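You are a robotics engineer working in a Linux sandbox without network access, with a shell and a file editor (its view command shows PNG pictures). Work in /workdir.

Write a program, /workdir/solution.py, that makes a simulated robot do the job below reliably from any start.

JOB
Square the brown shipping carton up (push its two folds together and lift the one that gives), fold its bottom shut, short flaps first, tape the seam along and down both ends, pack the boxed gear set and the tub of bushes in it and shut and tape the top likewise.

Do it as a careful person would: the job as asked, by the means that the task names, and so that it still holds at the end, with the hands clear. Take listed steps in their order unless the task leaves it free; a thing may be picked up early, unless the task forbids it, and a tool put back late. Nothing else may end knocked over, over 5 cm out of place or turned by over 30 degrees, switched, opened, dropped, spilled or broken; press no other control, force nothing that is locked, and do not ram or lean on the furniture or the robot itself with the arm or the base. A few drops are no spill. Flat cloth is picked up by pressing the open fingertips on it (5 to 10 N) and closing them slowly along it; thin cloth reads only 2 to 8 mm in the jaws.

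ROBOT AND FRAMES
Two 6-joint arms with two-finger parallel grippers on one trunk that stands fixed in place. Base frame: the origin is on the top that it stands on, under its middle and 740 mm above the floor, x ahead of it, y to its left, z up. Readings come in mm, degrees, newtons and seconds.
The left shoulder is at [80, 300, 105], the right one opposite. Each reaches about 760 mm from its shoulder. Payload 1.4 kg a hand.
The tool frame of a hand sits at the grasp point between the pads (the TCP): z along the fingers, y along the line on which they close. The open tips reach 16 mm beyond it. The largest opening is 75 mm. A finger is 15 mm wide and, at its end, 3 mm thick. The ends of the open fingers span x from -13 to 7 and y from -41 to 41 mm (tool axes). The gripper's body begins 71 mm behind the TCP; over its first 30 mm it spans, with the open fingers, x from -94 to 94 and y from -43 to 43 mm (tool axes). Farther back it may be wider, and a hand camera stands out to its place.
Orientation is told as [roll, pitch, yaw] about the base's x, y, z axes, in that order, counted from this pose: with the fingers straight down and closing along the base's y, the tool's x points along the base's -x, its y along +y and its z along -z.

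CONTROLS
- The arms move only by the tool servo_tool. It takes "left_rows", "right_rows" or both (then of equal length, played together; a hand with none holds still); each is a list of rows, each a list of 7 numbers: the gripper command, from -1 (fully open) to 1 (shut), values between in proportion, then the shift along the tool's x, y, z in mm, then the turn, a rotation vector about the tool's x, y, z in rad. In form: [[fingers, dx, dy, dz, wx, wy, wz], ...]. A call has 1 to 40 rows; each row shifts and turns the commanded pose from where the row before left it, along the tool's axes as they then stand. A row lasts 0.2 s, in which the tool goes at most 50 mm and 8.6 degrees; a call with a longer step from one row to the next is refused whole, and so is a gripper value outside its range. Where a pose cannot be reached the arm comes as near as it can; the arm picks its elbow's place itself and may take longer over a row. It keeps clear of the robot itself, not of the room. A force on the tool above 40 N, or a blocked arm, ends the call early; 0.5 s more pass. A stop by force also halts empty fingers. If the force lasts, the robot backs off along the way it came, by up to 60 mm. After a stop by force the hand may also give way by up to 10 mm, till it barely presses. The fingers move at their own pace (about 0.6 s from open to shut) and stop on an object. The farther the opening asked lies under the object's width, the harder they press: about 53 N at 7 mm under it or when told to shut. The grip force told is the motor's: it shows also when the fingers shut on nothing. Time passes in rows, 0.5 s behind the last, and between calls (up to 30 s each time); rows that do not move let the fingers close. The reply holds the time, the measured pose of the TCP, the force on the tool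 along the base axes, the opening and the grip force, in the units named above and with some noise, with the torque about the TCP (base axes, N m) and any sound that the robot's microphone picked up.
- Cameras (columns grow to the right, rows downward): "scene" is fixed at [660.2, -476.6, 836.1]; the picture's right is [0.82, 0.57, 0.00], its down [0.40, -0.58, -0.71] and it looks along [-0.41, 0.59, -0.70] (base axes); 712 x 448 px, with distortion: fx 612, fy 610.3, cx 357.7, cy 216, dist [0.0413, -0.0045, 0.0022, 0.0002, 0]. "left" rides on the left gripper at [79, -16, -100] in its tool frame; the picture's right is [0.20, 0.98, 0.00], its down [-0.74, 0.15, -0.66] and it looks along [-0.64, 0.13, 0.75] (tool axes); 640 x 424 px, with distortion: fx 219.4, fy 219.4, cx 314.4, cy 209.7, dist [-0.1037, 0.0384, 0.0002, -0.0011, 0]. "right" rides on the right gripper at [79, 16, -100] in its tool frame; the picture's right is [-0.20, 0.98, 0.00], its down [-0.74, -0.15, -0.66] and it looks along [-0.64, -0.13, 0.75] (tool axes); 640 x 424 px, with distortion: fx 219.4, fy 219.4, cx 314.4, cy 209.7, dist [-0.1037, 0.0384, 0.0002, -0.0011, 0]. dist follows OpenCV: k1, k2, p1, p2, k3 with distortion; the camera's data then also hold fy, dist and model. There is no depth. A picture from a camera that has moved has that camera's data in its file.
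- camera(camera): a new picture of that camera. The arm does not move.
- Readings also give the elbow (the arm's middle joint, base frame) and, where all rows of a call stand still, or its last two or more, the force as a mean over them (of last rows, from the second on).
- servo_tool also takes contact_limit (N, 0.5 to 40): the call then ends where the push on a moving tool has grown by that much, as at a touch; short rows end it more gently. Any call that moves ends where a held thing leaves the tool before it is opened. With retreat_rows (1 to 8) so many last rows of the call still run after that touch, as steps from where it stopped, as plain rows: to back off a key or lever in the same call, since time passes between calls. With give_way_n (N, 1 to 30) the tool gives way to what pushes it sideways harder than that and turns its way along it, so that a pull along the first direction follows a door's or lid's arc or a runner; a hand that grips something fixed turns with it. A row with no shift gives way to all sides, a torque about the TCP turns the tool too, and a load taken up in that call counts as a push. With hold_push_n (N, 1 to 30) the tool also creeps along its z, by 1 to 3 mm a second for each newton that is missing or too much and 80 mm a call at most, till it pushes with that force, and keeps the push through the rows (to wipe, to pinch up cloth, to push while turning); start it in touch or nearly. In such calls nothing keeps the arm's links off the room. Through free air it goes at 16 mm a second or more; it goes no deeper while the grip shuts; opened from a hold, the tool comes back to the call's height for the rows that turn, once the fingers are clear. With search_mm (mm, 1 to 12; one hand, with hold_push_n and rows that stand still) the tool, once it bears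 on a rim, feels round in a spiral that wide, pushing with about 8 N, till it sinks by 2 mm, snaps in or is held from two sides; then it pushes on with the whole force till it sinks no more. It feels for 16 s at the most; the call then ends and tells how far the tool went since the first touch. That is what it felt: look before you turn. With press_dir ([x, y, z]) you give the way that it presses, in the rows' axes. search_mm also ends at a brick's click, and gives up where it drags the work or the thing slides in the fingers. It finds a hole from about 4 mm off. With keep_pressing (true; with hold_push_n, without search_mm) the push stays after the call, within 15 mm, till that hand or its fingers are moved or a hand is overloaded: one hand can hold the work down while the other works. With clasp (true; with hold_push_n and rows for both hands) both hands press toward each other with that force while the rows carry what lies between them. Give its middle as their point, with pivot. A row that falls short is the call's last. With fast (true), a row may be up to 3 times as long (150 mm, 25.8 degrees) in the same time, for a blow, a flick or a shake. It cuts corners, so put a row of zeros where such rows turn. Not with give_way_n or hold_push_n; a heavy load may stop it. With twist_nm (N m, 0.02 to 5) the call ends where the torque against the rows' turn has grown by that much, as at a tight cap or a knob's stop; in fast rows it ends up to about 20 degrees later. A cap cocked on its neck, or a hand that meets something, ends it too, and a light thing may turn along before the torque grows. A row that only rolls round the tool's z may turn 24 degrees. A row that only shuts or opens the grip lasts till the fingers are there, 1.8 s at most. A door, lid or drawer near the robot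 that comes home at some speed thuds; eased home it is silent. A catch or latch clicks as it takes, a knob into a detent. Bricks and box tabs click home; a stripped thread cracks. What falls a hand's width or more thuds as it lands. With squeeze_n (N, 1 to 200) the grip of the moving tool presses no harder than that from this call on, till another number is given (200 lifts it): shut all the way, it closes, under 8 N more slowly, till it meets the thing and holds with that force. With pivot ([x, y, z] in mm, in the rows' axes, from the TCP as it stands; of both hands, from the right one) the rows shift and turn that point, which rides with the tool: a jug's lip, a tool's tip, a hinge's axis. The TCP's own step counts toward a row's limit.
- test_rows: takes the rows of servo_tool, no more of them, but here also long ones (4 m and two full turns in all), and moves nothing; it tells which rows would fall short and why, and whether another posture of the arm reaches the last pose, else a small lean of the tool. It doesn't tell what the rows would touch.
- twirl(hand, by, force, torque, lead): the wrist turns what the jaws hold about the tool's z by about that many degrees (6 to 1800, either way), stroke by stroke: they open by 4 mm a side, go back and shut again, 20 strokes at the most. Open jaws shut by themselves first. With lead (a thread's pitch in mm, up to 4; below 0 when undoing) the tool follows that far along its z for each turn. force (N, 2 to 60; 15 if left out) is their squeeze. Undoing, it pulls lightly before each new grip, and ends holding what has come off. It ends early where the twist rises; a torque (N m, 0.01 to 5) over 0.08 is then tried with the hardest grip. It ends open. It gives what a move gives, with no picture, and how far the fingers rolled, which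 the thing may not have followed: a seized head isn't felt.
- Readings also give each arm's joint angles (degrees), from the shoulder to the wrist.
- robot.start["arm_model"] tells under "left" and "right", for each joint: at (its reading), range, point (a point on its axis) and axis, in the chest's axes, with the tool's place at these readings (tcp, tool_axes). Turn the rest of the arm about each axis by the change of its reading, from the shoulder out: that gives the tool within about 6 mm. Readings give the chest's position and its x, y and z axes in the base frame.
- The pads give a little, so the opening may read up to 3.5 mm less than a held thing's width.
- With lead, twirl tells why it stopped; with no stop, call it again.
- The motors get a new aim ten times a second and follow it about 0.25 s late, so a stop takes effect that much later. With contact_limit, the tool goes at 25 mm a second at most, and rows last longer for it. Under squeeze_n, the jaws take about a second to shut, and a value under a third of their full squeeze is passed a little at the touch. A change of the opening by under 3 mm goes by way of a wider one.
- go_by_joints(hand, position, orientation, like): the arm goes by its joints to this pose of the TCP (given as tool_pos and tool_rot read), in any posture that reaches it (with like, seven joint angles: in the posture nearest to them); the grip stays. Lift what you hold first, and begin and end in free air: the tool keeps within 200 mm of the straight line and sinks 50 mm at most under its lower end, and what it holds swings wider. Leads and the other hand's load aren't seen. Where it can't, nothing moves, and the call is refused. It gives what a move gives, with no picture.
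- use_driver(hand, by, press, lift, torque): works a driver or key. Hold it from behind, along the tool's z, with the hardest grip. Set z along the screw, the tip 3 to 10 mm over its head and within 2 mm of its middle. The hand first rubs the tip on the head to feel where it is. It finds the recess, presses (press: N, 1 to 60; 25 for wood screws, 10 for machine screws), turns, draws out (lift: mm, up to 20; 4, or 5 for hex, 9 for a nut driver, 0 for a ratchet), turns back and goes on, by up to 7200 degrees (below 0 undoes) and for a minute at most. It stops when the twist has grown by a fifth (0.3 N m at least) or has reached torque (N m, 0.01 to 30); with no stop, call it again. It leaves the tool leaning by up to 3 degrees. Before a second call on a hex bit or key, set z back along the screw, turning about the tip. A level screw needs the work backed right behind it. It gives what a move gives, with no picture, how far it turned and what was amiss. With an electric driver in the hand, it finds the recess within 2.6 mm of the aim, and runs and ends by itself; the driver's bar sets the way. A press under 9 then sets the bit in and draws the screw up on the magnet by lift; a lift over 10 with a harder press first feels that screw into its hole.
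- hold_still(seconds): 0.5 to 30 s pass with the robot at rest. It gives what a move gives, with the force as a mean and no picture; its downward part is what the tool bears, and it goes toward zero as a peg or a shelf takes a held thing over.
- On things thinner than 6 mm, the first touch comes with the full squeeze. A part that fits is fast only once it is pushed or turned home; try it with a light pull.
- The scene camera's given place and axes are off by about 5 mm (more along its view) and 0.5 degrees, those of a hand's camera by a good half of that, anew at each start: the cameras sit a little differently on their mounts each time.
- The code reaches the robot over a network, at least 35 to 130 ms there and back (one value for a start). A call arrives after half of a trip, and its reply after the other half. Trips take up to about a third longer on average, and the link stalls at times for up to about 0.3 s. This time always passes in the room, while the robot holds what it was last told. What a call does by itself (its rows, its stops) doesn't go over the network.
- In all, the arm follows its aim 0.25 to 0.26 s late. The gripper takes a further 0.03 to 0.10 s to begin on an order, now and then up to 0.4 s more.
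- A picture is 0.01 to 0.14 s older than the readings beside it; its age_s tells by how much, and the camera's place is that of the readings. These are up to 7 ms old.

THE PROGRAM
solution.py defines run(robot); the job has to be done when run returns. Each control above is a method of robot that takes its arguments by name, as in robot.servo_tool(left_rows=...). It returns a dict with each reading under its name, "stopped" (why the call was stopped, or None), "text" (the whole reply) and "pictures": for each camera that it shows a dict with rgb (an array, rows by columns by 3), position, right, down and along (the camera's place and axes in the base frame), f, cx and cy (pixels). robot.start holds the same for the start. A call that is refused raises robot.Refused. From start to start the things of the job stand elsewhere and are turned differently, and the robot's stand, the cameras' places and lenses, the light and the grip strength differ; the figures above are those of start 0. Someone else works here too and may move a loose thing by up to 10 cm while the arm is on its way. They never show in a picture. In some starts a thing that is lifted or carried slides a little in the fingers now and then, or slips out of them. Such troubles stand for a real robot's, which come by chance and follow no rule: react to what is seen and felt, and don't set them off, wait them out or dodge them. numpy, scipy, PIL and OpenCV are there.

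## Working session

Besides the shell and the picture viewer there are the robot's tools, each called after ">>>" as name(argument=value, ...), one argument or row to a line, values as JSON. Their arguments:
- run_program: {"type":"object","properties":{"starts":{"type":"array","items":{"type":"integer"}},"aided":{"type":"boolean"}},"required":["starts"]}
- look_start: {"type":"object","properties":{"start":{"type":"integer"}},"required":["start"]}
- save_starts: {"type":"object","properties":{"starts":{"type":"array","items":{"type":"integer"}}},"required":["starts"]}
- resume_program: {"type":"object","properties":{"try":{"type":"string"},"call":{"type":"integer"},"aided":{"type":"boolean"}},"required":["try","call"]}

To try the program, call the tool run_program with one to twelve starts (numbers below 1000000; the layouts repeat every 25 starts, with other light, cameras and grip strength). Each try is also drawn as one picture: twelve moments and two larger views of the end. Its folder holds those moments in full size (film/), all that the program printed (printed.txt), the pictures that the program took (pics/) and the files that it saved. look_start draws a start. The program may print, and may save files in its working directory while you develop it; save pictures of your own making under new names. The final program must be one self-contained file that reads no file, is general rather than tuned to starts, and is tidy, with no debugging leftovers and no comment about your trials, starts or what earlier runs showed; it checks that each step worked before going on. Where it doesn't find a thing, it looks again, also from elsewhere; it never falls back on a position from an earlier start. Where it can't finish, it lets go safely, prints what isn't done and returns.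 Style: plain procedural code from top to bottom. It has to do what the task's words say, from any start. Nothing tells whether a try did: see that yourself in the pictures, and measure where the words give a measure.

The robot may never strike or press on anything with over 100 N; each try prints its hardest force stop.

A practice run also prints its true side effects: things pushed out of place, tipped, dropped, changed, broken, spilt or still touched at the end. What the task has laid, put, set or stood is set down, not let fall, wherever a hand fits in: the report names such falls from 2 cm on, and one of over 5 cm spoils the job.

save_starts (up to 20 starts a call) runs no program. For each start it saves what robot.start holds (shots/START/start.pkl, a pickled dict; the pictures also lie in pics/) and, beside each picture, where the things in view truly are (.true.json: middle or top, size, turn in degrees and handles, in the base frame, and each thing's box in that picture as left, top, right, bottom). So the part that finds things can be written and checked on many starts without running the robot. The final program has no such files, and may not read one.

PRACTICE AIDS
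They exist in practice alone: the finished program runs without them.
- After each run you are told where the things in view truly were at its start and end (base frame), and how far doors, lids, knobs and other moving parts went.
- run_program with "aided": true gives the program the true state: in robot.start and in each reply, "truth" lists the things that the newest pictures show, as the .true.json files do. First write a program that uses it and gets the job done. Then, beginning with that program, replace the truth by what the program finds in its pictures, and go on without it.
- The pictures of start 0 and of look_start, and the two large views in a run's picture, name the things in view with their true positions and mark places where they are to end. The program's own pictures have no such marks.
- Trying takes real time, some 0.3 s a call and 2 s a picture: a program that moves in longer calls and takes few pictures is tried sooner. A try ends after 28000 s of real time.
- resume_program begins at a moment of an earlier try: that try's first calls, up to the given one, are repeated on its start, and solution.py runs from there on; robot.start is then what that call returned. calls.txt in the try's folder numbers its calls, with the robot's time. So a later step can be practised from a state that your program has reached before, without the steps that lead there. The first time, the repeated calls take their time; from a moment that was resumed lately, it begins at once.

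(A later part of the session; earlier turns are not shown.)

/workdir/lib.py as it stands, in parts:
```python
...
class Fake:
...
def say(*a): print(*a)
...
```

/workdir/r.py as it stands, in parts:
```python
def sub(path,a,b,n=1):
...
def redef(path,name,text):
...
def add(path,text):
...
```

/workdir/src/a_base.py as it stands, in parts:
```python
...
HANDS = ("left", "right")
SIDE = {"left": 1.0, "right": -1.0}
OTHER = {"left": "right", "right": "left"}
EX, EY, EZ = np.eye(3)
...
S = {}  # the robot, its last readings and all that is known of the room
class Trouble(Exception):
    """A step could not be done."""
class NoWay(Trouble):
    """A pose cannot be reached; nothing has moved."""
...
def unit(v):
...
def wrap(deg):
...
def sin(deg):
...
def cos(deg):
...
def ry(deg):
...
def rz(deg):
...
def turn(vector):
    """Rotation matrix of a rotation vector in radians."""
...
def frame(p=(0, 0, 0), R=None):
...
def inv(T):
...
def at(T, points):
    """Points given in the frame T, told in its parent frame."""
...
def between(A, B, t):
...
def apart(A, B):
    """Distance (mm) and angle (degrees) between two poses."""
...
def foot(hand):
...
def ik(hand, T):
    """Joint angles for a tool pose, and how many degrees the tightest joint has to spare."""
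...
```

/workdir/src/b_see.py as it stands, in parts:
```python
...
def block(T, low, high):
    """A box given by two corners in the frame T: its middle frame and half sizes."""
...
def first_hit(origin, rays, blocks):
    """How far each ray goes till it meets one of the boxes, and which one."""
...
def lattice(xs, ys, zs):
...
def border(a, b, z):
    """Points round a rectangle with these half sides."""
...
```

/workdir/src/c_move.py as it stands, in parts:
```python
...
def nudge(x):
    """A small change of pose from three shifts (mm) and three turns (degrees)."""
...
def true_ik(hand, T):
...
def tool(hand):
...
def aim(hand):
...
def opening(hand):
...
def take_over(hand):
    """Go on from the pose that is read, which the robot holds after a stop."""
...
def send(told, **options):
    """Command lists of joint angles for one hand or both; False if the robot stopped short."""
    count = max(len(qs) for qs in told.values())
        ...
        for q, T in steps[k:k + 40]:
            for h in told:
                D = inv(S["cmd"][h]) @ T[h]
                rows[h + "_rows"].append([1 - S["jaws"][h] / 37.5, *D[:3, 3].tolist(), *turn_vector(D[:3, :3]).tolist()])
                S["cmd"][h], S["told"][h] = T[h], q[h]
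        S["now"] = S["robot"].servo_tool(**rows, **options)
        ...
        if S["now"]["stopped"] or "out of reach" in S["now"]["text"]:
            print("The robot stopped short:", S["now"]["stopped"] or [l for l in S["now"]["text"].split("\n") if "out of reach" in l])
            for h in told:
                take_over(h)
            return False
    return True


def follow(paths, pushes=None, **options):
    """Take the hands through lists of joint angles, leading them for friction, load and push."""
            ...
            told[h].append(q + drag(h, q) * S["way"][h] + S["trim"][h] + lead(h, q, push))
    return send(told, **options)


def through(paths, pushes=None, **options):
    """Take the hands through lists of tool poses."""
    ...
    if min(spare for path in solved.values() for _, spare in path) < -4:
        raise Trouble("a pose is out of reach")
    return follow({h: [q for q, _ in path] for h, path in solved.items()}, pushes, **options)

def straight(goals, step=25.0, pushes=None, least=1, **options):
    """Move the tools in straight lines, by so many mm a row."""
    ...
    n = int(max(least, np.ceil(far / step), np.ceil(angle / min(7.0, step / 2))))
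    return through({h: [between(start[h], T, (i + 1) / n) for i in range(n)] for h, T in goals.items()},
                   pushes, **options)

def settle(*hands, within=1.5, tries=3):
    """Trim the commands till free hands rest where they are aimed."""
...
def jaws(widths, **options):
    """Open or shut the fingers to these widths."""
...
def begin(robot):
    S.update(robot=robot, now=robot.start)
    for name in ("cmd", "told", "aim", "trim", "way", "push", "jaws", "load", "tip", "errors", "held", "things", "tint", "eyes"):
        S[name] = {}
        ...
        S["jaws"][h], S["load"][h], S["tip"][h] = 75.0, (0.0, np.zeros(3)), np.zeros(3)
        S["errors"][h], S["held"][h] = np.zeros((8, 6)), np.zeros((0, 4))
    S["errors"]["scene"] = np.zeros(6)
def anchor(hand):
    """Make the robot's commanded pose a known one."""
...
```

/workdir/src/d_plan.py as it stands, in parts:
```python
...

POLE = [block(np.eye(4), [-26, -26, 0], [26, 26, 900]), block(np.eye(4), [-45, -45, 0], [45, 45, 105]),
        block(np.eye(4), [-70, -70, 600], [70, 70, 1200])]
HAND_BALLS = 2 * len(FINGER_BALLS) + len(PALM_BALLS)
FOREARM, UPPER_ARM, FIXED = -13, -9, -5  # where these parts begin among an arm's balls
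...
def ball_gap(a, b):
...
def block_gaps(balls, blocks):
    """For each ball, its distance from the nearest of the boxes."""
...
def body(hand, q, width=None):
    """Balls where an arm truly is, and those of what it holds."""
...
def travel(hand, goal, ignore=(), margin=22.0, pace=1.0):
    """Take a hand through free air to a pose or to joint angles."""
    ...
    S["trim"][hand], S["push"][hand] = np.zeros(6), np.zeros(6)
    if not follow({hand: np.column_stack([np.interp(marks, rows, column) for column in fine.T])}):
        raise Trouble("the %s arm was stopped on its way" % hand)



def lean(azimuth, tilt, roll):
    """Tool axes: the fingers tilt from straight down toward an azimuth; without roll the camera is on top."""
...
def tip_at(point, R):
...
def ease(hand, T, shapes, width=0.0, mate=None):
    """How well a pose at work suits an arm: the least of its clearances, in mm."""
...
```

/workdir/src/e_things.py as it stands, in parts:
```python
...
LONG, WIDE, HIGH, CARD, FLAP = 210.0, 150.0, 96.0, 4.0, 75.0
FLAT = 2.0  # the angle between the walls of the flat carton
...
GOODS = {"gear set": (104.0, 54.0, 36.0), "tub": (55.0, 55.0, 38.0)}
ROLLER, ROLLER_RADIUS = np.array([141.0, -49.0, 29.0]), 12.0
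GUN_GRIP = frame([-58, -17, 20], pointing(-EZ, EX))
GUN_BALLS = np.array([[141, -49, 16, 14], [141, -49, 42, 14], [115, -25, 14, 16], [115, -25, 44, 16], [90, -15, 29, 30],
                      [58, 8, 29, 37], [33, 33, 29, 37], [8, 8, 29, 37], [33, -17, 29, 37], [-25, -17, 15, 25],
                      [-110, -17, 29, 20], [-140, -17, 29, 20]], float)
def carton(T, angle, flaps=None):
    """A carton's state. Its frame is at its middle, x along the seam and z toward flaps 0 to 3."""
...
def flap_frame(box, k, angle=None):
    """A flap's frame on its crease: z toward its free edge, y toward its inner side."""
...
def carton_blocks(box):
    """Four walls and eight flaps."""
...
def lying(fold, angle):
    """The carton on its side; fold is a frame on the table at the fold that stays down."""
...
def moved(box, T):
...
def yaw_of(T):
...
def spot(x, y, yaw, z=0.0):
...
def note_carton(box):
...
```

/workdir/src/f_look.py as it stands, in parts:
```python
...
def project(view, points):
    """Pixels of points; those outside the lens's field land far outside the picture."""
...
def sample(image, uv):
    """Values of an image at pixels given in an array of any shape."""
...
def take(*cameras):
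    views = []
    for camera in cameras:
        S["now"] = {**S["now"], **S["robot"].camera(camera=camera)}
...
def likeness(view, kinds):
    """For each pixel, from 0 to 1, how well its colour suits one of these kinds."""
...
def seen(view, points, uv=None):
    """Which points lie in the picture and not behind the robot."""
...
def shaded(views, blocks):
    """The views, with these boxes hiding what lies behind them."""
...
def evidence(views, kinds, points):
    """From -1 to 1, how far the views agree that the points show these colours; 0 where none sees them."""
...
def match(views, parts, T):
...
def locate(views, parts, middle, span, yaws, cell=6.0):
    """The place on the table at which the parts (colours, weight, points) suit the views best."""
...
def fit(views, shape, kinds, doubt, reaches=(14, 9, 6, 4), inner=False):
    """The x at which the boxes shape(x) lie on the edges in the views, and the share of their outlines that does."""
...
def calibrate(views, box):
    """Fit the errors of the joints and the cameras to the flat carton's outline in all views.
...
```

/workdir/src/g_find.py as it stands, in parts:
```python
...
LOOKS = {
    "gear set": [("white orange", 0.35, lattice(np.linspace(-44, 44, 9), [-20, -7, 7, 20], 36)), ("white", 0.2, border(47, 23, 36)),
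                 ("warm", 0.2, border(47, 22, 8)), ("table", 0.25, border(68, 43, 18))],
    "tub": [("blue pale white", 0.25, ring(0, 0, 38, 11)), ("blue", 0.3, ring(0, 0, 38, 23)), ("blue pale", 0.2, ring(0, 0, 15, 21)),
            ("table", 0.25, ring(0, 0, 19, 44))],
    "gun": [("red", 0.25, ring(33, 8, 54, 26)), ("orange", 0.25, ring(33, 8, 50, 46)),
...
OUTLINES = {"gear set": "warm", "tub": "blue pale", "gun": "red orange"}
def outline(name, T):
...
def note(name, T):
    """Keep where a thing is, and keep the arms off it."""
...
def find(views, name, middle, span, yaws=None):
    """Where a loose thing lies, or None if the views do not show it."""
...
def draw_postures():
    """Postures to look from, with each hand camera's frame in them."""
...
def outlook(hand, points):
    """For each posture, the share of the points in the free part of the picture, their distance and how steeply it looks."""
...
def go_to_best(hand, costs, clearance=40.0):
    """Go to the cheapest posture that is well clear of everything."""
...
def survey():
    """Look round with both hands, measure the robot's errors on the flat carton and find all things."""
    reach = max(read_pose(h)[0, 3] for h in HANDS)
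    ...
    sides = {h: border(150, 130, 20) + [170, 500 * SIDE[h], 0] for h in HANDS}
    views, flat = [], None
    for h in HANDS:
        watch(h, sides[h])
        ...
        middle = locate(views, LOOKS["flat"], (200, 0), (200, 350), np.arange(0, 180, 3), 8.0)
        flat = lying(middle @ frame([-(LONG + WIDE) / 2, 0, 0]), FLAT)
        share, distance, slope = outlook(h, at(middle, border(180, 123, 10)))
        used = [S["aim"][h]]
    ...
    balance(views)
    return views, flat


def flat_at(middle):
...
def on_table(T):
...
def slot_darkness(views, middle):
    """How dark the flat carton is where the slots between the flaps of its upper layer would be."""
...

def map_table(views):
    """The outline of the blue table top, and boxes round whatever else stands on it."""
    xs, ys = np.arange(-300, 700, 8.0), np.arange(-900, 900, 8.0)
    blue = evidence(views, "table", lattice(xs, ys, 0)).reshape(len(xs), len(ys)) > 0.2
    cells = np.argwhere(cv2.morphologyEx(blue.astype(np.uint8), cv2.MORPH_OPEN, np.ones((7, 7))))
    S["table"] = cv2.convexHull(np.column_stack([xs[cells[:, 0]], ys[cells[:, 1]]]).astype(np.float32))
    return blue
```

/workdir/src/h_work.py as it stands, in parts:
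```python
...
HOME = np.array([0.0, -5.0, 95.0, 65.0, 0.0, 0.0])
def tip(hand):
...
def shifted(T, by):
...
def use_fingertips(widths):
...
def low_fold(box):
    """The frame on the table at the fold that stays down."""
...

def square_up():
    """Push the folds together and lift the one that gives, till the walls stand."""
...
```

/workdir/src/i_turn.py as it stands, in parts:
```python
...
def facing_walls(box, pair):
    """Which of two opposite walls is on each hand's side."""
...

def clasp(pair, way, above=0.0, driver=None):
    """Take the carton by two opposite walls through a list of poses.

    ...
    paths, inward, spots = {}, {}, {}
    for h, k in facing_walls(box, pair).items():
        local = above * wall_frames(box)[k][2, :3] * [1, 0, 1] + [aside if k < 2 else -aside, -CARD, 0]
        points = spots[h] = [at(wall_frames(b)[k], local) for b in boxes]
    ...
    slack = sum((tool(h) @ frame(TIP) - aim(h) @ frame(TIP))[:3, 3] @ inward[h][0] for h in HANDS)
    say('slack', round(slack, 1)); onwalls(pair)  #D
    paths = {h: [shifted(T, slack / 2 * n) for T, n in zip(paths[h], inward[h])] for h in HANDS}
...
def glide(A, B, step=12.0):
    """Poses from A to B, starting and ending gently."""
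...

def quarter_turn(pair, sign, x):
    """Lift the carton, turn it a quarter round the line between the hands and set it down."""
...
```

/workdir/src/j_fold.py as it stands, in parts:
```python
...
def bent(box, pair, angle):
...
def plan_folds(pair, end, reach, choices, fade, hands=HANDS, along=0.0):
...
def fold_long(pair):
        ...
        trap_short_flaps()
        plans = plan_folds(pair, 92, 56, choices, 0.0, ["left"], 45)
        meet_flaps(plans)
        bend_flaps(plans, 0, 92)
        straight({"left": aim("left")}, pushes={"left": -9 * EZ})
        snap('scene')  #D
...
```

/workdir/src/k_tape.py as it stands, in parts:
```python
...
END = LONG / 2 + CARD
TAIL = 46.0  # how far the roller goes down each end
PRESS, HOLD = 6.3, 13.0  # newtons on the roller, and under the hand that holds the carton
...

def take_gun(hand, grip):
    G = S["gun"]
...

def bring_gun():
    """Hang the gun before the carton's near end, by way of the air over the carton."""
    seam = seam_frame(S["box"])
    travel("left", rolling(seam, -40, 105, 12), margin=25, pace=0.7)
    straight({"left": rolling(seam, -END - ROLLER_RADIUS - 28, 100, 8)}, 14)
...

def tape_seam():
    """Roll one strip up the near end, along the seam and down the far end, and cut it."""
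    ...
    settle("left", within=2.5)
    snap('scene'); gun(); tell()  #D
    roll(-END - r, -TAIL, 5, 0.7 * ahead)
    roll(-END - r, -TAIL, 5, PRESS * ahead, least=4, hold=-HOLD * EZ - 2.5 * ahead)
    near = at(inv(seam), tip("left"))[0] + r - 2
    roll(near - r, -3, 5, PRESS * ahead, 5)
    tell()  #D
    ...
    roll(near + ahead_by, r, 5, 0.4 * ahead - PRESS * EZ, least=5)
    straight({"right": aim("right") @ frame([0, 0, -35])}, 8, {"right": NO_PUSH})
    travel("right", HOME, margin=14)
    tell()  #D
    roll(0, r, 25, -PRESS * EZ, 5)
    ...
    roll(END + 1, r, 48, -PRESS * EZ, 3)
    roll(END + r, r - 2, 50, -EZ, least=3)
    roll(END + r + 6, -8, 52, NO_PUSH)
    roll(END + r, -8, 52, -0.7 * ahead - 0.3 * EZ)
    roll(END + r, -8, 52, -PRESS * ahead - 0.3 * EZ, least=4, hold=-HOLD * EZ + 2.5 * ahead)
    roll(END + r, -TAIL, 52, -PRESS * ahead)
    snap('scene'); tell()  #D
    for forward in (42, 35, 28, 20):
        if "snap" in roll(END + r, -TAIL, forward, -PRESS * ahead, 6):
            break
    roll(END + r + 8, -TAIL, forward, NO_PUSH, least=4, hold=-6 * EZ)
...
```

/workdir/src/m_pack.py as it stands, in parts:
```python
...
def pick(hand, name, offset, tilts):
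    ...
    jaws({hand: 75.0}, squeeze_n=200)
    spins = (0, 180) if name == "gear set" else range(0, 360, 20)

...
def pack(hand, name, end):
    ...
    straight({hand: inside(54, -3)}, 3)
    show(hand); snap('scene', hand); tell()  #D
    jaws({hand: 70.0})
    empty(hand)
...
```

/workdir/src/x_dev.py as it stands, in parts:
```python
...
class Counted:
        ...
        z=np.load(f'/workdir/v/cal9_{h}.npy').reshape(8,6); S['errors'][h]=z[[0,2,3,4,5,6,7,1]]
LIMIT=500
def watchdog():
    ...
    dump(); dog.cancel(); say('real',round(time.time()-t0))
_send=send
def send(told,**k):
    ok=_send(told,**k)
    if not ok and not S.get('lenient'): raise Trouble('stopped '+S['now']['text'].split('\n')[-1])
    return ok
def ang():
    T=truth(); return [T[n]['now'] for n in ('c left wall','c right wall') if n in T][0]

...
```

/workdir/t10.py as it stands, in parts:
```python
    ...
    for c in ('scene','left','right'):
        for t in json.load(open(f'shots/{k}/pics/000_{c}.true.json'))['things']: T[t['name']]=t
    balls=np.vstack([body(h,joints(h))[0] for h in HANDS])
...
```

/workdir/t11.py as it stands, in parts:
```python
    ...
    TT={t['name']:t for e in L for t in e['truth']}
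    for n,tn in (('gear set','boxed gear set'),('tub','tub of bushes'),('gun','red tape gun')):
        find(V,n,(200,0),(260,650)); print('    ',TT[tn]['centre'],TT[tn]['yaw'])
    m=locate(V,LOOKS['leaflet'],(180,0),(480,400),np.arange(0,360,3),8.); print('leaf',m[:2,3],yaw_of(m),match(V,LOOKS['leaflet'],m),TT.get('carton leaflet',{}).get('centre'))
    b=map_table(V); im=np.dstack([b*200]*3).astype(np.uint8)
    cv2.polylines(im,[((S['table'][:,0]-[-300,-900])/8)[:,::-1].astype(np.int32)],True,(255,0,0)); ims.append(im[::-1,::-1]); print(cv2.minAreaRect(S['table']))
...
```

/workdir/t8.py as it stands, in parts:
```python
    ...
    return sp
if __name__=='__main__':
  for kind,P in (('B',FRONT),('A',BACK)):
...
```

```bash
cd /workdir && cp -r src v/src_060 && python3 - <<'E'
from r import *
redef('b_','drum','''
def drum(T, radius, low, high, count=8):
    """Boxes that together make an upright cylinder."""
    a = radius * (1 + cos(90 / count)) / 2
    b = a * np.tan(np.pi / 2 / count)
    return [block(T @ frame(R=rz(180 * k / count)), [-a, -b, low], [a, b, high]) for k in range(count)]
''')
sub('d_','''POLE = [block(np.eye(4), [-26, -26, 0], [26, 26, 900]), block(np.eye(4), [-45, -45, 0], [45, 45, 105]),
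        block(np.eye(4), [-70, -70, 600], [70, 70, 1200])]''','''POLE = drum(np.eye(4), 26, 0, 900, 4) + drum(np.eye(4), 45, 0, 90, 4) + [block(np.eye(4), [-70, -70, 600], [70, 70, 1200])]''')
sub('c_','''            print("The robot stopped short:", S["now"]["stopped"] or [l for l in S["now"]["text"].split("\\n") if "out of reach" in l])
            for h in told:
                take_over(h)
            return False
    return True
''','''            for h in told:
                take_over(h)
            raise Trouble("the robot stopped short (%s)" % (S["now"]["stopped"] or "out of reach"))
''')
sub('c_','for one hand or both; False if the robot stopped short.','for one hand or both.')
sub('c_','    return send(','    send(',0); sub('c_','    return follow(','    follow(')
sub('c_','''    return through({h: [between(start[h], T, (i + 1) / n) for i in range(n)] for h, T in goals.items()},
                   pushes, **options)''','''    through({h: [between(start[h], T, (i + 1) / n) for i in range(n)] for h, T in goals.items()}, pushes, **options)''')
sub('c_','raise Trouble("a pose is out of reach")','raise NoWay("a pose is out of reach")')
sub('d_','''    if not follow({hand: np.column_stack([np.interp(marks, rows, column) for column in fine.T])}):
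        raise Trouble("the %s arm was stopped on its way" % hand)

''','''    follow({hand: np.column_stack([np.interp(marks, rows, column) for column in fine.T])})
''')
sub('x_','''_send=send
def send(told,**k):
    ok=_send(told,**k)
    if not ok and not S.get('lenient'): raise Trouble('stopped '+S['now']['text'].split('\\n')[-1])
    return ok
''','')

# ---- finding
redef('g_','watch','''
def watch(hand, points, steep=55.0, aside=-999.0):
    """Turn a hand's camera on the points, from a posture near the one that it is in and so far to its own side."""
    share, distance, slope = outlook(hand, points)
    way = np.abs(S["postures"] - S["aim"][hand]).max(1)
    side = SIDE[hand] * (S["eyes"][hand][:, 1] @ [0, 30, 100, 1] - points[:, 1].mean())
    go_to_best(hand, 6 * (1 - share) + np.abs(distance - 340) / 120 + np.maximum(steep - slope, 0) / 15 + way / 90
               + np.maximum(aside - side, 0) / 30)
''')
sub('g_','    views, flat = [], None\n','    views = []\n')
sub('g_','        flat = lying(middle @ frame([-(LONG + WIDE) / 2, 0, 0]), FLAT)\n','')
sub('g_','    return views, flat\n','    return views, middle\n')
sub('g_','"""Look round with both hands, measure the robot\'s errors on the flat carton and find all things."""','"""Take pictures of the whole table, and of the flat carton from many postures."""')
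redef('g_','map_table','''
def map_table(views):
    """Find the blue table top, the leaflet that stands on it and the wall behind that."""
    xs, ys = np.arange(-420, 700, 8.0), np.arange(-900, 900, 8.0)
    blue = evidence(views, "table", lattice(xs, ys, 0)).reshape(len(xs), len(ys)) > 0.2
    cells = np.argwhere(cv2.morphologyEx(blue.astype(np.uint8), cv2.MORPH_OPEN, np.ones((7, 7))))
    middle, size, yaw = cv2.minAreaRect(np.column_stack([xs[cells[:, 0]], ys[cells[:, 1]]]).astype(np.float32))
    top = spot(*middle, wrap(4 * yaw) / 4)
    half = np.abs(rz(yaw - yaw_of(top))[:2, :2] @ size) / 2 + 4
    S["table"] = (top, half)
    leaflet = locate(views, LOOKS["leaflet"], middle, half, np.arange(0, 360, 4), 8.0)
    leaflet = locate(views, LOOKS["leaflet"], leaflet[:2, 3], (16, 16), yaw_of(leaflet) + np.arange(-4, 4.5), 3.0)
    say('table', top[:2, 3], half, 'leaflet', leaflet[:2, 3], round(yaw_of(leaflet)), match(views, LOOKS["leaflet"], leaflet).round(2))  #D
    if match(views, LOOKS["leaflet"], leaflet) > 0.2:
        note("leaflet", leaflet)
        back = np.sign(leaflet[0, 1]) * half[0]
        S["things"]["wall"] = [block(top, [back, -2000, 0], [2 * back, 2000, 1500])]


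def inside_table(points):
    """How far each point lies within the table's edge."""
    top, half = S["table"]
    return (half - np.abs(at(inv(top), points)[..., :2])).min(-1)


def look_round():
    """Measure the robot's errors and find all things."""
    views, middle = survey()
    flat, share = calibrate(views, flat_at(middle))
    middle = on_table(flat["T"])
    if slot_darkness(views, middle @ spot(0, 0, 180)) > slot_darkness(views, middle):
        flat, share = calibrate(views, flat_at(middle @ spot(0, 0, 180)))
    found = {name: find(views, name, (220, 0), (280, 700)) for name in OUTLINES}
    if share < 0.8 or any(T is None for T in found.values()):
        raise Trouble("not all things are seen clearly")
    S["things"] = {}
    note_carton(flat)
    for name, T in found.items():
        note(name, T)
    S["gun's place"] = found["gun"]
    map_table(views)


def seek(name):
    """Look over the whole table for a loose thing that is not where it was."""
    for middle in (S[name][:3, 3], [200, 0, 0], [200, 450, 0], [200, -450, 0]):
        hands = [h for h in HANDS if SIDE[h] * middle[1] > -100 and not len(S["held"][h])]
        for h in hands:
            watch(h, border(110, 110, 20) + middle, aside=60 * (len(hands) - 1) or -999)
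        T = find(shaded(take("scene", *hands), S["things"]["carton"]), name, (220, 0), (280, 700))
        if T is not None:
            return note(name, T)
    raise Trouble("the %s is not to be seen" % name)


# ---------------------------------------------------------------- following the carton

def varied(box, x):
    """The carton shifted, turned and sheared, and with its flaps bent, by the parts of x."""
    T, angle = box["T"], box["angle"] + x[3]
    rise = abs(T[2, 1]) * WIDE / 2 * (sin(angle) - sin(box["angle"]))
    return carton(frame(T[:3, 3] + [x[0], x[1], rise], rz(x[2]) @ T[:3, :3]), angle, box["flaps"] + x[4:])


def upper_flaps(box):
    return [k for k in (2, 3, 0, 1, 6, 7, 4, 5) if box["T"][2, 2] * (1 if k < 4 else -1) > 0.5]


def carton_points(box):
    return np.vstack([at(T, lattice([-1, 0, 1], 0, [-1, 0, 1]) * (half - 4)) for T, half in carton_blocks(box)])


def flap_angle(views, box, k):
    """The angle at which a flap's rim lies on edges in the views, with card just inside it."""
    others = carton_blocks(box)
    w = others.pop(4 + k)[1][0]
    rim = np.vstack([lattice(np.linspace(6 - w, w - 6, 14), -CARD / 2, FLAP), lattice([-w, w], -CARD / 2, [35, 50, 65])])
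    inward = np.where(rim[:, 2:] == FLAP, -EZ, -np.sign(rim[:, :1]) * EX)
    angles = np.arange(-30, 120, 2.0)
    points, inner, along = (np.array([at(flap_frame(box, k, a), p) for a in angles])
                            for p in (rim, rim + 7 * inward, rim + np.cross(inward, EY)))
    scores = -np.abs(angles - box["flaps"][k]) / 150
    for view in views:
        eye, uv = view["T"][:3, 3], project(view, points)
        far = np.linalg.norm(points - eye, axis=2)
        free = first_hit(eye, unit(points - eye).reshape(-1, 3), others)[0].reshape(far.shape) > far - 3
        normal = unit(project(view, along) - uv + 1e-9)[..., ::-1] * [-1, 1]
        line = uv + np.array([-1.8, 0, 1.8])[:, None, None, None] * normal
        contrast = np.tanh(np.ptp(sample(view["light"], line), axis=0) / 0.25 + np.ptp(sample(view["warmth"], line), axis=0) / 80)
        card = sample(likeness(view, "card orange"), project(view, inner))
        scores += min(2 * view["f"] / far.mean(), 1) * (seen(view, points, uv) * free * (contrast - 0.25 - 0.7 * (1 - card))).mean(1)
    return angles[scores.argmax()]


def fit_carton(views, box, span):
    """The carton as the views show it, starting from a guess, and how well that fits."""
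    here, flat = on_table(box["T"]), box["angle"] < 10
    parts = LOOKS["flat"] if flat else [("card orange", 1.0, at(inv(here), carton_points(box)))]
    there = locate(views, parts, here[:2, 3], (span, span), yaw_of(here) + np.arange(-0.3 * span, 0.3 * span + 1, 3))
    box = moved(box, there @ inv(here) @ box["T"])
    doubt = np.r_[10, 10, 5, np.array([6.0] + [6 if k in upper_flaps(box) else 1.5 for k in range(8)]) * (0.001 if flat else 1)]
    for reaches in ((16, 11, 7), (7, 5, 4)):
        x, share = fit(views, lambda x: carton_blocks(varied(box, x)), "card orange", doubt, reaches, not flat)
        box = varied(box, x)
        for k in upper_flaps(box) if reaches[0] > 10 else []:
            box["flaps"][k] = flap_angle(views, box, k)
    return box, share


def observe(others=(), hands=HANDS):
    """Look at the carton and note its state; others are further states that it may be in."""
    views = []
    for steep, span in ((38, 110), (60, 250)):
        for h in hands:
            watch(h, carton_points(S["box"])[::3], steep, 130)
        views += take("scene", *hands)
        best = (None, 0.0)
        for guess in (S["box"], *others):
            if best[1] < 0.75:
                best = max(best, fit_carton(views, guess, span), key=lambda found: found[1])
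        judge(*best)  #D
        if best[1] > 0.55:
            return note_carton(best[0])
    raise Trouble("the carton is not seen as it should be")
''')

open('src/m_pack.py','w').write('''

# ---------------------------------------------------------------- picking up and setting down

HOVER = 65 * EZ
GRIP_WIDTHS = {"gear set": (47, 59), "tub": (45, 59), "gun": (15, 30)}
FLOOR = 2 * CARD


def good_grip(offset, tilt):
    return frame([offset, 0, 28], lean(0, tilt, 180))


def grips(name, for_work):
    """Tool poses in a thing's frame: those to pack or to tape with, or all that do to move it."""
    if name == "gun":
        return [GUN_GRIP @ frame(R=ry(-4) @ rz(spin)) for spin in ((0,) if for_work else (0, 180))]
    spins = range(0, 360, 180 if name == "gear set" else 24)
    offset = 28 if for_work and name == "gear set" else 0
    return [frame(R=rz(spin)) @ good_grip(offset, tilt) for tilt in ((38,) if for_work else (8, 30)) for spin in spins]


def thing_balls(name):
    if name == "gun":
        return GUN_BALLS
    reach = GOODS[name][0] / 2 - 27
    return np.array([[x, 0, 24, 33] for x in (-reach, 0, reach)])


def in_hand(hand, name, grip):
    """Note that the hand holds a thing; grip is the tool's pose in the thing's frame."""
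    balls = thing_balls(name)
    S["things"].pop(name, None)
    S["holds"][hand], S["grip"] = name, grip
    S["held"][hand] = np.column_stack([at(inv(grip), balls[:, :3]), balls[:, 3]])
    if name == "gun":
        S["load"][hand], S["tip"][hand] = (GUN_WEIGHT, at(inv(grip), GUN_MIDDLE)), at(inv(grip), ROLLER)


def empty(hand):
    S["holds"][hand], S["held"][hand], S["load"][hand] = None, np.zeros((0, 4)), (0.0, np.zeros(3))
    S["tip"][hand], S["push"][hand] = np.zeros(3), np.zeros(6)


def grip_ease(hand, T):
    poses = (T, shifted(T, HOVER))
    if min(ik(hand, P)[1] for P in poses) < 0:
        return -99.0
    return min(min(ease(hand, P, S["things"]["carton"], 75.0).min() for P in poses), 28.0)


def best_grip(hand, name, T, for_work):
    """The grip that suits the hand best for the thing at T, and its ease."""
    shape = S["things"].pop(name, None)
    choices = grips(name, for_work)
    scores = [grip_ease(hand, T @ grip) - 0.05 * k - 0.02 * abs(ik(hand, T @ grip)[0][5]) for k, grip in enumerate(choices)]
    if shape:
        S["things"][name] = shape
    return choices[int(np.argmax(scores))], max(scores)


def make_room(hand, T):
    """Take the other hand away if it is near where this one is to go."""
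    other, there = OTHER[hand], np.vstack(body(hand, true_ik(hand, T)[0]))
    if ball_gap(there, body(other, S["aim"][other])[0][:FIXED]) < 50:
        travel(other, HOME + [25 * SIDE[other], -20, 15, 0, 0, 0], margin=14)


def check_hold(hand):
    name = S["holds"][hand]
    if not GRIP_WIDTHS[name][0] < opening(hand) < GRIP_WIDTHS[name][1]:
        raise Trouble("the %s is not in the fingers" % name)


def pick(hand, name, for_work):
    """Look at a thing from close by, grip it from above and lift it."""
    empty(hand)
    for _ in range(4):
        grip = best_grip(hand, name, S[name], for_work)[0]
        make_room(hand, S[name] @ grip)
        jaws({hand: 60.0 if name == "gun" else 75.0}, squeeze_n=200)
        travel(hand, shifted(S[name] @ grip, HOVER), margin=16)
        settle(hand)
        was, yaws = S[name], [0] if name == "tub" else yaw_of(S[name]) + np.arange(-40, 41, 4)
        now = find(shaded(take(hand, "scene"), S["things"]["carton"]), name, was[:2, 3], (110, 110), yaws)
        far, angle = apart(was, seek(name) if now is None else note(name, now))
        if far < 14 and angle < 8:
            break
    else:
        raise Trouble("the %s does not stay where it is seen" % name)
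    T = S[name] @ grip
    straight({hand: shifted(T, 34 * EZ)}, 10)
    settle(hand)
    straight({hand: T}, 8)
    if tool(hand)[2, 3] > T[2, 3] + 9:
        straight({hand: shifted(T, HOVER)}, 10)
        raise Trouble("the fingers came down on the %s" % name)
    jaws({hand: 0.0}, squeeze_n=200 if name == "gun" else 35)
    in_hand(hand, name, grip)
    check_hold(hand)
    straight({hand: shifted(T, HOVER)}, 10)
    check_hold(hand)


def put(hand, place):
    """Set down on the table what the hand holds."""
    name, T = S["holds"][hand], place @ S["grip"]
    make_room(hand, T)
    travel(hand, shifted(T, HOVER), margin=22, pace=0.7)
    settle(hand, within=3.0)
    straight({hand: shifted(T, 8 * EZ)}, 10)
    straight({hand: shifted(T, -4 * EZ)}, 3)
    weight, S["tip"][hand] = S["load"][hand]
    if weight:
        straight({hand: shifted(T, -EZ)}, 3, {hand: -weight * EZ}, least=4)
    jaws({hand: 60.0 if name == "gun" else 75.0}, squeeze_n=200)
    empty(hand)
    straight({hand: shifted(T, HOVER)}, 14)
    note(name, place)


def free_places(name, hands, keep_out):
    """Places for a thing that are clear of all else, those handiest for these hands first."""
    balls = thing_balls(name)
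    feet = [block(frame(foot(h)), [-45, -105, -105], [45, 105, 100]) for h in HANDS]
    blocks = POLE + feet + [b for other, thing in S["things"].items() if other != name for b in thing]
    spots, found = lattice(np.arange(0, 580, 20), np.arange(-700, 701, 20), 0), []
    for yaw in range(0, 360, {"gun": 15, "gear set": 30, "tub": 45}[name]):
        laid = np.tile(np.column_stack([balls[:, :3] @ rz(yaw).T * [1, 1, 0.3], balls[:, 3]]), (len(spots), 1, 1))
        laid[..., :3] += spots[:, None]
        gaps, clear = (block_gaps(laid.reshape(-1, 4), near).reshape(len(spots), -1).min(1) for near in (blocks, keep_out + feet))
        edge = (inside_table(laid[..., :3]) - laid[..., 3]).min(1)
        held = spots + rz(yaw) @ grips(name, False)[0][:3, 3]
        cost = np.max([np.abs(np.linalg.norm((held - foot(h))[:, :2], axis=1) - 320) for h in hands], axis=0)
        cost -= 2 * np.minimum(gaps, 55) + 2 * np.minimum(edge, 25)
        found += [(c, *p[:2], yaw) for c, p in zip(cost[(ok := (gaps > 22) & (clear > 0) & (edge > 4))], spots[ok])]
    return [spot(*place) for _, *place in sorted(found)]


def place_for(name, hand, grip, taker, for_work, keep_out):
    """A free place where this hand can set the thing down and the taker can pick it up, or None."""
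    best, tried = (4.0, None), 0
    for place in free_places(name, {hand, taker}, keep_out):
        if tried > 150 or best[0] > 17:
            break
        if ik(hand, place @ grip)[1] > 6 and any(ik(taker, place @ g)[1] > 6 for g in grips(name, for_work)):
            shape, tried = S["things"].pop(name, []), tried + 1
            score = grip_ease(hand, place @ grip)
            S["things"][name] = shape
            if score > best[0]:
                best = max(best, (min(score, best_grip(taker, name, place, for_work)[1]), place), key=lambda b: b[0])
    return best[1]


def hand_to(taker, name, for_work=True, keep_out=()):
    """Move a thing, from hand to hand if need be, till it lies clear of the boxes and in the taker's reach."""
    balls, keep_out = thing_balls(name), list(keep_out)
    for _ in range(4):
        here = np.column_stack([at(S[name], balls[:, :3]), balls[:, 3]])
        if best_grip(taker, name, S[name], for_work)[1] > 2 and (not keep_out or block_gaps(here, keep_out).min() > -12):
            return
        hand = max(HANDS, key=lambda h: best_grip(h, name, S[name], False)[1] + 15 * (h == taker))
        grip = best_grip(hand, name, S[name], False)[0]
        place = place_for(name, hand, grip, taker, for_work, keep_out)
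        if place is None and hand != taker:
            place = place_for(name, hand, grip, taker, False, [])
        if place is None:
            break
        say('move', name, hand, place[:2, 3], round(yaw_of(place)))  #D
        pick(hand, name, False)
        put(hand, place if name == "gun" else on_table(place @ grip @ inv(S["grip"])))
    raise NoWay("there is no free place for the %s" % name)


# ---------------------------------------------------------------- packing

def reaching(hand, T):
    """The pose, leaned away from the shoulder as far as the wrist needs to bend and to clear the carton."""
    axis, middle = unit(np.cross(T[:3, 3] - foot(hand), EZ)), T[:3, 3] + 50 * EZ
    for angle in np.radians(np.arange(0, 46, 2)):
        P = frame(middle, turn(axis * angle)) @ frame(-middle) @ T
        q, spare = true_ik(hand, P)
        if spare > 5 and block_gaps(body(hand, q)[0][HAND_BALLS:FIXED], S["things"]["carton"]).min() > 0:
            break
    return P


def pack(hand, name, end):
    """Set one of the goods down at one end of the open carton."""
    def inside(x, z):
        seam = seam_frame(S["box"])
        return reaching(hand, spot(*seam[:2, 3], yaw_of(seam) + end, FLOOR) @ frame([x, 0, z]) @ good_grip(0, 38))

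    way = [(48, 205), (52, 153), (62, 135), (62, 85), (54, 50)]
    hand_to(hand, name)
    pick(hand, name, True)
    observe(hands=[OTHER[hand]])
    make_room(hand, inside(*way[0]))
    travel(hand, inside(*way[0]), margin=20, pace=0.7)
    settle(hand, within=2.5)
    for point in way[1:] + [(54, 8)]:
        straight({hand: inside(*point)}, 9)
        show(hand)  #D
    straight({hand: inside(54, -3)}, 3)
    show(hand); snap(hand); tell()  #D
    jaws({hand: 70.0})
    empty(hand)
    for point in way[::-1]:
        straight({hand: inside(*point)}, 14)
''')
for n in ('in_hand','take_gun','lay_gun'): redef('k_',n,'')
sub('c_','"tint", "eyes"):','"tint", "eyes", "holds"):')
sub('c_','''S["errors"][h], S["held"][h] = np.zeros((8, 6)), np.zeros((0, 4))''','''S["errors"][h], S["held"][h], S["holds"][h] = np.zeros((8, 6)), np.zeros((0, 4)), None''')
E
cat > src/p_job.py <<'E'


# ---------------------------------------------------------------- the job

def plan_places():
    """Choose where to square, turn and tape the carton: as far out as the table and the leaflet allow."""
    side = np.sign(S["box"]["T"][1, 0])

    def fits(T, a, b, bearing):
        rim = np.column_stack([at(T, border(a, b, 5)), np.zeros(32)])
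        return block_gaps(rim, POLE + S["things"].get("leaflet", [])).min() > 12 and inside_table(at(T, [bearing, 0, 0])) > 0

    for t in np.linspace(0, 1, 11):
        S["station"] = spot(250 - 49 * t, 90 + 45 * t, 40 + 10 * t)
        if fits(S["station"], END, WIDE / 2 + CARD, END):
            break
    for x in np.arange(235, 199, -5):
        S["bench"] = spot(x, 72 * side, 90 * side)
        if fits(S["bench"], (LONG + WIDE) / 2, HIGH / 2 + FLAP, 0) and inside_table([x + 75, 0, 0]) > 0:
            break
    S["work area"] = [block(S["bench"], [-265, -135, 0], [220, 135, 200]), block(np.eye(4), [90, -130, 0], [x + 160, 265, 200]),
                      block(S["station"], [-280, -45, 0], [0, 45, 200]), block(S["station"], [-130, -100, 0], [150, 100, 200])]
    S["packer"] = {"gear set": "left" if S["gear set"][1, 3] > 40 else "right", "tub": "left"}
    say('places', S["station"][:2, 3], x)  #D


def clear_table():
    """Put the goods and the gun out of the way, each in reach of the hand that will need it."""
    plan_places()
    keep_out = list(S["work area"])
    if best_grip("left", "gun", S["gun"], True)[1] < 2:
        rest = place_for("gun", "left", grips("gun", True)[0], "left", True, keep_out)
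        keep_out += [] if rest is None else [block(rest, [-180, -90, 0], [180, 90, 60])]
    for name in sorted(GOODS, key=lambda name: -max(best_grip(h, name, S[name], False)[1] for h in HANDS)):
        hand_to(S["packer"][name], name, True, keep_out)
    hand_to("left", "gun", True, S["work area"])


def square():
    for _ in range(7):
        box = observe([lying(low_fold(S["box"]), a) for a in (FLAT, 65, 45, 95, 25)])
        far, angle = apart(on_table(box["T"]), S["bench"])
        if box["angle"] > 73:
            return
        if box["angle"] < 10 and (far > 14 or angle > 5):
            drag_flat(S["bench"])
        else:
            square_up()
    raise Trouble("the walls do not stay up")


def bring_carton(place, within=8.0, degrees=4.0):
    """Carry the carton till it is seen at the place."""
    for _ in range(4):
        T = S["box"]["T"]
        by = wrap(2 * (yaw_of(place) - yaw_of(T))) / 2
        if np.linalg.norm((place - T)[:2, 3]) < within and abs(by) < degrees:
            return
        carry(*place[:2, 3], by)
        observe()
        within, degrees = within + 3, degrees + 1
    raise Trouble("the carton does not come to its place")


def stand_carton(up):
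    """Turn the carton between the hands till its bottom (up is 1) or its top (-1) is up."""
    place = spot(S["bench"][0, 3], 85, 90)
    for _ in range(4):
        if up * S["box"]["T"][2, 2] > 0.5:
            return
        bring_carton(place, 22, 5)
        before, axis = S["box"], up * S["box"]["T"][:3, 2]
        quarter_turn(-np.sign(axis[0]) if abs(axis[0]) > 0.5 else 1, place)
        observe([before])
    raise Trouble("the carton does not turn over")


def fold_bottom():
    stand_carton(1)
    bring_carton(S["station"], 14, 6)
    for _ in range(3):
        if S["box"]["flaps"][:2].min() < 80:
            fold_short((0, 1), 146)
            observe()
            bring_carton(S["station"], 14, 6)
        fold_long((2, 3))
        if observe()["flaps"][2:4].min() > 36:
            return
    raise Trouble("the flaps do not stay folded")


def fold_top():
    observe()
    bring_carton(S["station"], 14, 6)
    for _ in range(3):
        if S["box"]["flaps"][4:6].min() < 65:
            fold_short((4, 5), 130)
            observe()
            bring_carton(S["station"], 14, 6)
        fold_long((6, 7))
        if observe()["flaps"][6:].min() > 36:
            return
    raise Trouble("the flaps do not stay folded")


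def tape():
    bring_carton(S["station"], 10, 4)
    pick("left", "gun", True)
    bring_gun()
    measure_grip()
    hold_flaps()
    tape_seam()
    note_carton(bent(S["box"], upper_flaps(S["box"]), 90))
    put("left", S["gun"])
    observe()


def turn_over():
    stand_carton(-1)
    bring_carton(S["station"], 14, 5)


def return_gun():
    place = S["gun's place"]
    far, angle = apart(S["gun"], place)
    if far > 25 or angle > 12:
        hand = "left" if place[1, 3] > 0 else "right"
        hand_to(hand, "gun", False)
        pick(hand, "gun", False)
        put(hand, place)


STEPS = [("find the things", look_round), ("clear the table's middle", clear_table), ("square the carton up", square),
         ("fold the bottom shut", fold_bottom), ("tape the bottom", tape), ("turn the carton over", turn_over),
         ("pack the gear set", lambda: pack(S["packer"]["gear set"], "gear set", 0)), ("pack the tub", lambda: pack("left", "tub", 180)),
         ("fold the top shut", fold_top), ("tape the top", tape), ("put the tape gun back", return_gun)]
E
python3 - <<'E'
from r import *
sub('h_','def square_up():','''def drag_flat(goal):
    """Slide the flat carton to a place under the spread fingertips of one hand."""
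    middle = on_table(S["box"]["T"])
    options = [(h, spot(x, 0, yaw) @ tip_at([0, 0, 11], lean(0, 8, 180))) for h in HANDS for x in (0, -40) for yaw in range(0, 360, 30)]
    hand, press = max(options, key=lambda o: min(grip_ease(o[0], T @ o[1]) + 0.05 * ik(o[0], T @ o[1])[1] for T in (middle, goal)))
    make_room(hand, middle @ press)
    make_room(hand, goal @ press)
    use_fingertips({hand: 75.0})
    travel(hand, shifted(middle @ press, 30 * EZ))
    settle(hand)
    straight({hand: middle @ press}, 6)
    straight({hand: middle @ press}, pushes={hand: -6 * EZ}, least=3)
    through({hand: [T @ press for T in glide(middle, goal, 8)]}, {hand: 2 * unit((goal - middle)[:3, 3]) - 6 * EZ})
    show(hand)  #D
    straight({hand: shifted(goal @ press, 3 * EZ)}, pushes={hand: NO_PUSH}, least=2)
    straight({hand: shifted(goal @ press, 40 * EZ)}, 12)
    note_carton(flat_at(goal))


def square_up():''')
sub('i_','def clasp(pair, way, above=0.0, driver=None):','def clasp(way, above=0.0, driver=None):')
sub('i_','by two opposite walls through','by its short walls through')
sub('i_','facing_walls(box, pair).items()','facing_walls(box, (0, 1)).items()')
sub('i_','[aside if k < 2 else -aside, -CARD, 0]','[aside, -CARD, 0]')
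sub('i_','onwalls(pair)','onwalls()',0)
redef('i_','carry','''
def carry(x, y, by):
    """Move the carton to a place and turn it by so many degrees; one that lies on its side is slid."""
    T = S["box"]["T"]
    goal = frame([x, y, T[2, 3]], rz(by) @ T[:3, :3])
    if abs(T[2, 2]) < 0.5:
        clasp(glide(T, goal), -15.0)
    else:
        clasp([shifted(T, 5 * EZ)] + glide(shifted(T, 6 * EZ), shifted(goal, 6 * EZ)) + [shifted(goal, -EZ)], 20.0)
''')
redef('i_','quarter_turn','''
def quarter_turn(sign, place):
    """Lift the carton, turn it a quarter round the line between the hands and set it down at the place."""
    box = S["box"]
    T = box["T"]
    skew = wrap(2 * (yaw_of(T) - 90)) / 2

    def raised(t, gap):
        R = rz((1 - t) * skew) @ ry(90 * sign * t) @ rz(-skew) @ T[:3, :3]
        low = min(B[2, 3] - np.abs(B[2, :3]) @ half for B, half in carton_blocks(moved(box, frame(R=R))))
        return frame([*(T + t * (place - T))[:2, 3], gap - low], R)

    way = [raised(0, g) for g in (4, 10)] + [raised(t, 16) for t in np.linspace(0, 1, 21)] + [raised(1, g) for g in (10, 5, 0, -3)]
    clasp(way, driver=rz(skew) @ ry(14 - 45 * sign) @ lean(90, 57, 180))
    note_carton(moved(box, raised(1, 0)))
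''')
sub('j_','''        plans = plan_folds(pair, 92, 56, choices, 0.0, ["left"], 45)
        meet_flaps(plans)
        bend_flaps(plans, 0, 92)
        straight({"left": aim("left")}, pushes={"left": -9 * EZ})''','''        plans, pinch = plan_folds(pair, 92, 56, choices, 0.0, ["left"], -30), aim("right")
        meet_flaps(plans)
        bend_flaps({**plans, "right": lambda a: (pinch, plans["left"](a)[1] * [-0.7, -0.7, 0.01])}, 0, 92)
        straight({"left": aim("left")}, pushes={"left": -9 * EZ})''')
sub('k_','TAIL = 46.0','TAIL = 50.0')
sub('k_','def tape_seam():','''def measure_grip():
    """See with the other hand's camera how the gun hangs in the fingers, and where the carton stands."""
    G = tool("left") @ inv(S["grip"])
    watch("right", np.vstack([at(G, GUN_BALLS[:, :3]), carton_points(S["box"])[::9]]), 35, 130)
    views = take("scene", "right")
    pivot = frame(S["grip"][:3, 3])

    def hanging(x):
        return G @ pivot @ nudge(x) @ inv(pivot)

    clear = shaded(views + take("left"), S["things"]["carton"])
    G = max((hanging(np.array([slide, 0, 0, 0, pitch, 0])) for slide in range(-16, 25, 8) for pitch in range(-12, 25, 3)),
            key=lambda T: match(clear, LOOKS["gun"][:3], T))
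    x, share = fit(clear, lambda x: outline("gun", hanging(x)), OUTLINES["gun"], [6, 1.5, 3, 1, 4, 1], (12, 8, 5, 4))
    gun()  #D
    in_hand("left", "gun", inv(hanging(x)) @ tool("left"))
    say('grip', x, round(share, 2)); gun()  #D
    box, share = fit_carton(shaded(views, [block(hanging(x), [-154, -63, 0], [154, 63, 58])]), S["box"], 110)
    judge(box, share)  #D
    if share > 0.55:
        note_carton(box)


def tape_seam():''')
sub('k_','''    roll(near - r, -3, 5, PRESS * ahead, 5)''','''    roll(near - r, -9, 5, PRESS * ahead, 5)''')
sub('k_','''    roll(END + r, r - 2, 50, -EZ, least=3)
    roll(END + r + 6, -8, 52, NO_PUSH)
    roll(END + r, -8, 52, -0.7 * ahead - 0.3 * EZ)
    roll(END + r, -8, 52, -PRESS * ahead - 0.3 * EZ, least=4, hold=-HOLD * EZ + 2.5 * ahead)
    roll(END + r, -TAIL, 52, -PRESS * ahead)
''','''    roll(END + r, r - 2, 50, -EZ, least=3)
    for more in (0, 4, 8, 12, 16):
        roll(END + r + 9 + more, -12 - more / 2, 52, NO_PUSH)
        if at(inv(seam), tip("left"))[2] < -9:
            break
    roll(END + r, -13, 52, -0.7 * ahead - 0.5 * EZ)
    roll(END + r, -13, 52, -PRESS * ahead - 0.7 * EZ, least=4, hold=-HOLD * EZ + 2.5 * ahead)
    roll(END + r, -TAIL, 52, -PRESS * ahead - 0.7 * EZ)
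''')
sub('k_','''-TAIL, forward, -PRESS * ahead, 6)''','''-TAIL, forward, -PRESS * ahead - 0.7 * EZ, 6)''')
sub('k_','''    straight({"right": aim("right") @ frame([0, 0, -35])}, 8, {"right": NO_PUSH})
    travel("right", HOME, margin=14)
    tell()  #D''','''    lift_holder()
    tell()  #D''')
sub('k_','''    straight({"right": aim("right") @ frame([0, 0, -35])}, 8, {"right": NO_PUSH})''','''    lift_holder()''')
sub('k_','def bring_gun():','''def lift_holder():
    straight({"right": aim("right") @ frame([0, 0, -35])}, 8, {"right": NO_PUSH})
    travel("right", HOME, margin=14)


def bring_gun():''')
sub('k_','''    travel("left", rolling(seam, -40, 105, 12)''','''    make_room("left", rolling(seam, -END, 100, 8))
    travel("left", rolling(seam, -40, 105, 12)''')
sub('k_',"    snap('scene'); gun(); tell()  #D\n","    tell()  #D\n")
add('x_','''
def judge(b,share):
    if b is None: return say('   V none')
    t=like(true_box(),b); 
    say('   V',round(share,2),b['T'][:3,3].round(0),'yaw',round(yaw_of(b['T'])),'a',round(b['angle']),b['flaps'].round(0),'| err',(b['T']-t['T'])[:3,3].round(0),round(apart(b['T'],t['T'])[1],1),round(b['angle']-t['angle'],1),(b['flaps']-t['flaps']).round(0).astype(int))
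def steps(robot,first=0,last=99,state=None):
    if state: restore(robot,f'/workdir/runs/{state}/state_{first}.pkl')
    else:
        begin(Counted(robot)); draw_postures()
        for h in HANDS: anchor(h)
    for k,(name,step) in list(enumerate(STEPS))[first:last]:
        S['stage']=k; step(); mark(k+1)
''')
sub('x_','LIMIT=500','LIMIT=2400')
E
cat > t14.py <<'E'
from lib import *
import lib,json,sys
def layout(k):
    T={}
    for c in ('scene','left','right'):
        for t in json.load(open(f'shots/{k}/pics/000_{c}.true.json'))['things']: T[t['name']]=t
    for d in glob.glob(f'runs/0[6-9]*_start{k}/log.pkl'):
        for e in pickle.load(open(d,'rb'))[:26]:
            for t in e['truth'] or []: T.setdefault(t['name'],t)
    begin(Fake(k)); t=T['brown shipping carton inside']; B=t['yaw']<0
    m=spot(*t['top'][:2],t['yaw'])@spot(75,43,0); note_carton(flat_at(m))
    for n,tn,d in (('gear set','boxed gear set',None),('tub','tub of bushes',None),('gun','red tape gun',spot(200,-480,10) if B else spot(130,520,-170)),('leaflet','carton leaflet',spot(-165,220,90))):
        note(n,spot(*T[tn]['centre'][:2],T[tn]['yaw']*(n!='tub')) if tn in T else d if d is not None else spot(150,-200,0))
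    e=({14:350,21:350,17:300}).get(k,400)
    S['table']=(spot(300,-60 if k==22 else -170,0),np.array([350,600])) if B else (spot(e-350,220,0),np.array([350,600]))
    for h in HANDS: S['aim'][h]=HOME
    return m
if __name__=='__main__':
    def pick_(h,n,w): in_hand(h,n,best_grip(h,n,S[n],w)[0]); print('   ease',round(best_grip(h,n,S[n],w)[1]),end='')
    def put_(h,p): n=S['holds'][h]; empty(h); note(n,p)
    lib.pick=pick_; lib.put=put_; lib.say=lambda *a:print(' |',*a[1:],end='')
    for k in eval(sys.argv[1]):
        m=layout(k); t=time.time(); print(k,end='')
        try: clear_table()
        except Trouble as e: print(' FAIL',e,end='')
        print(' t',round(time.time()-t))
E
python3 t14.py 'range(25)' 2>&1 | cut -c1-260
```

```text
Traceback (most recent call last):
  File "/workdir/t14.py", line 1, in <module>
    from lib import *
  File "/workdir/lib.py", line 2, in <module>
    for f in sorted(glob.glob('/workdir/src/[a-w]_*.py')): exec(open(f).read())
                                                           ~~~~^^^^^^^^^^^^^^^^
  File "<string>", line 136
SyntaxError: assignment expression cannot be used in a comprehension iterable expression
```

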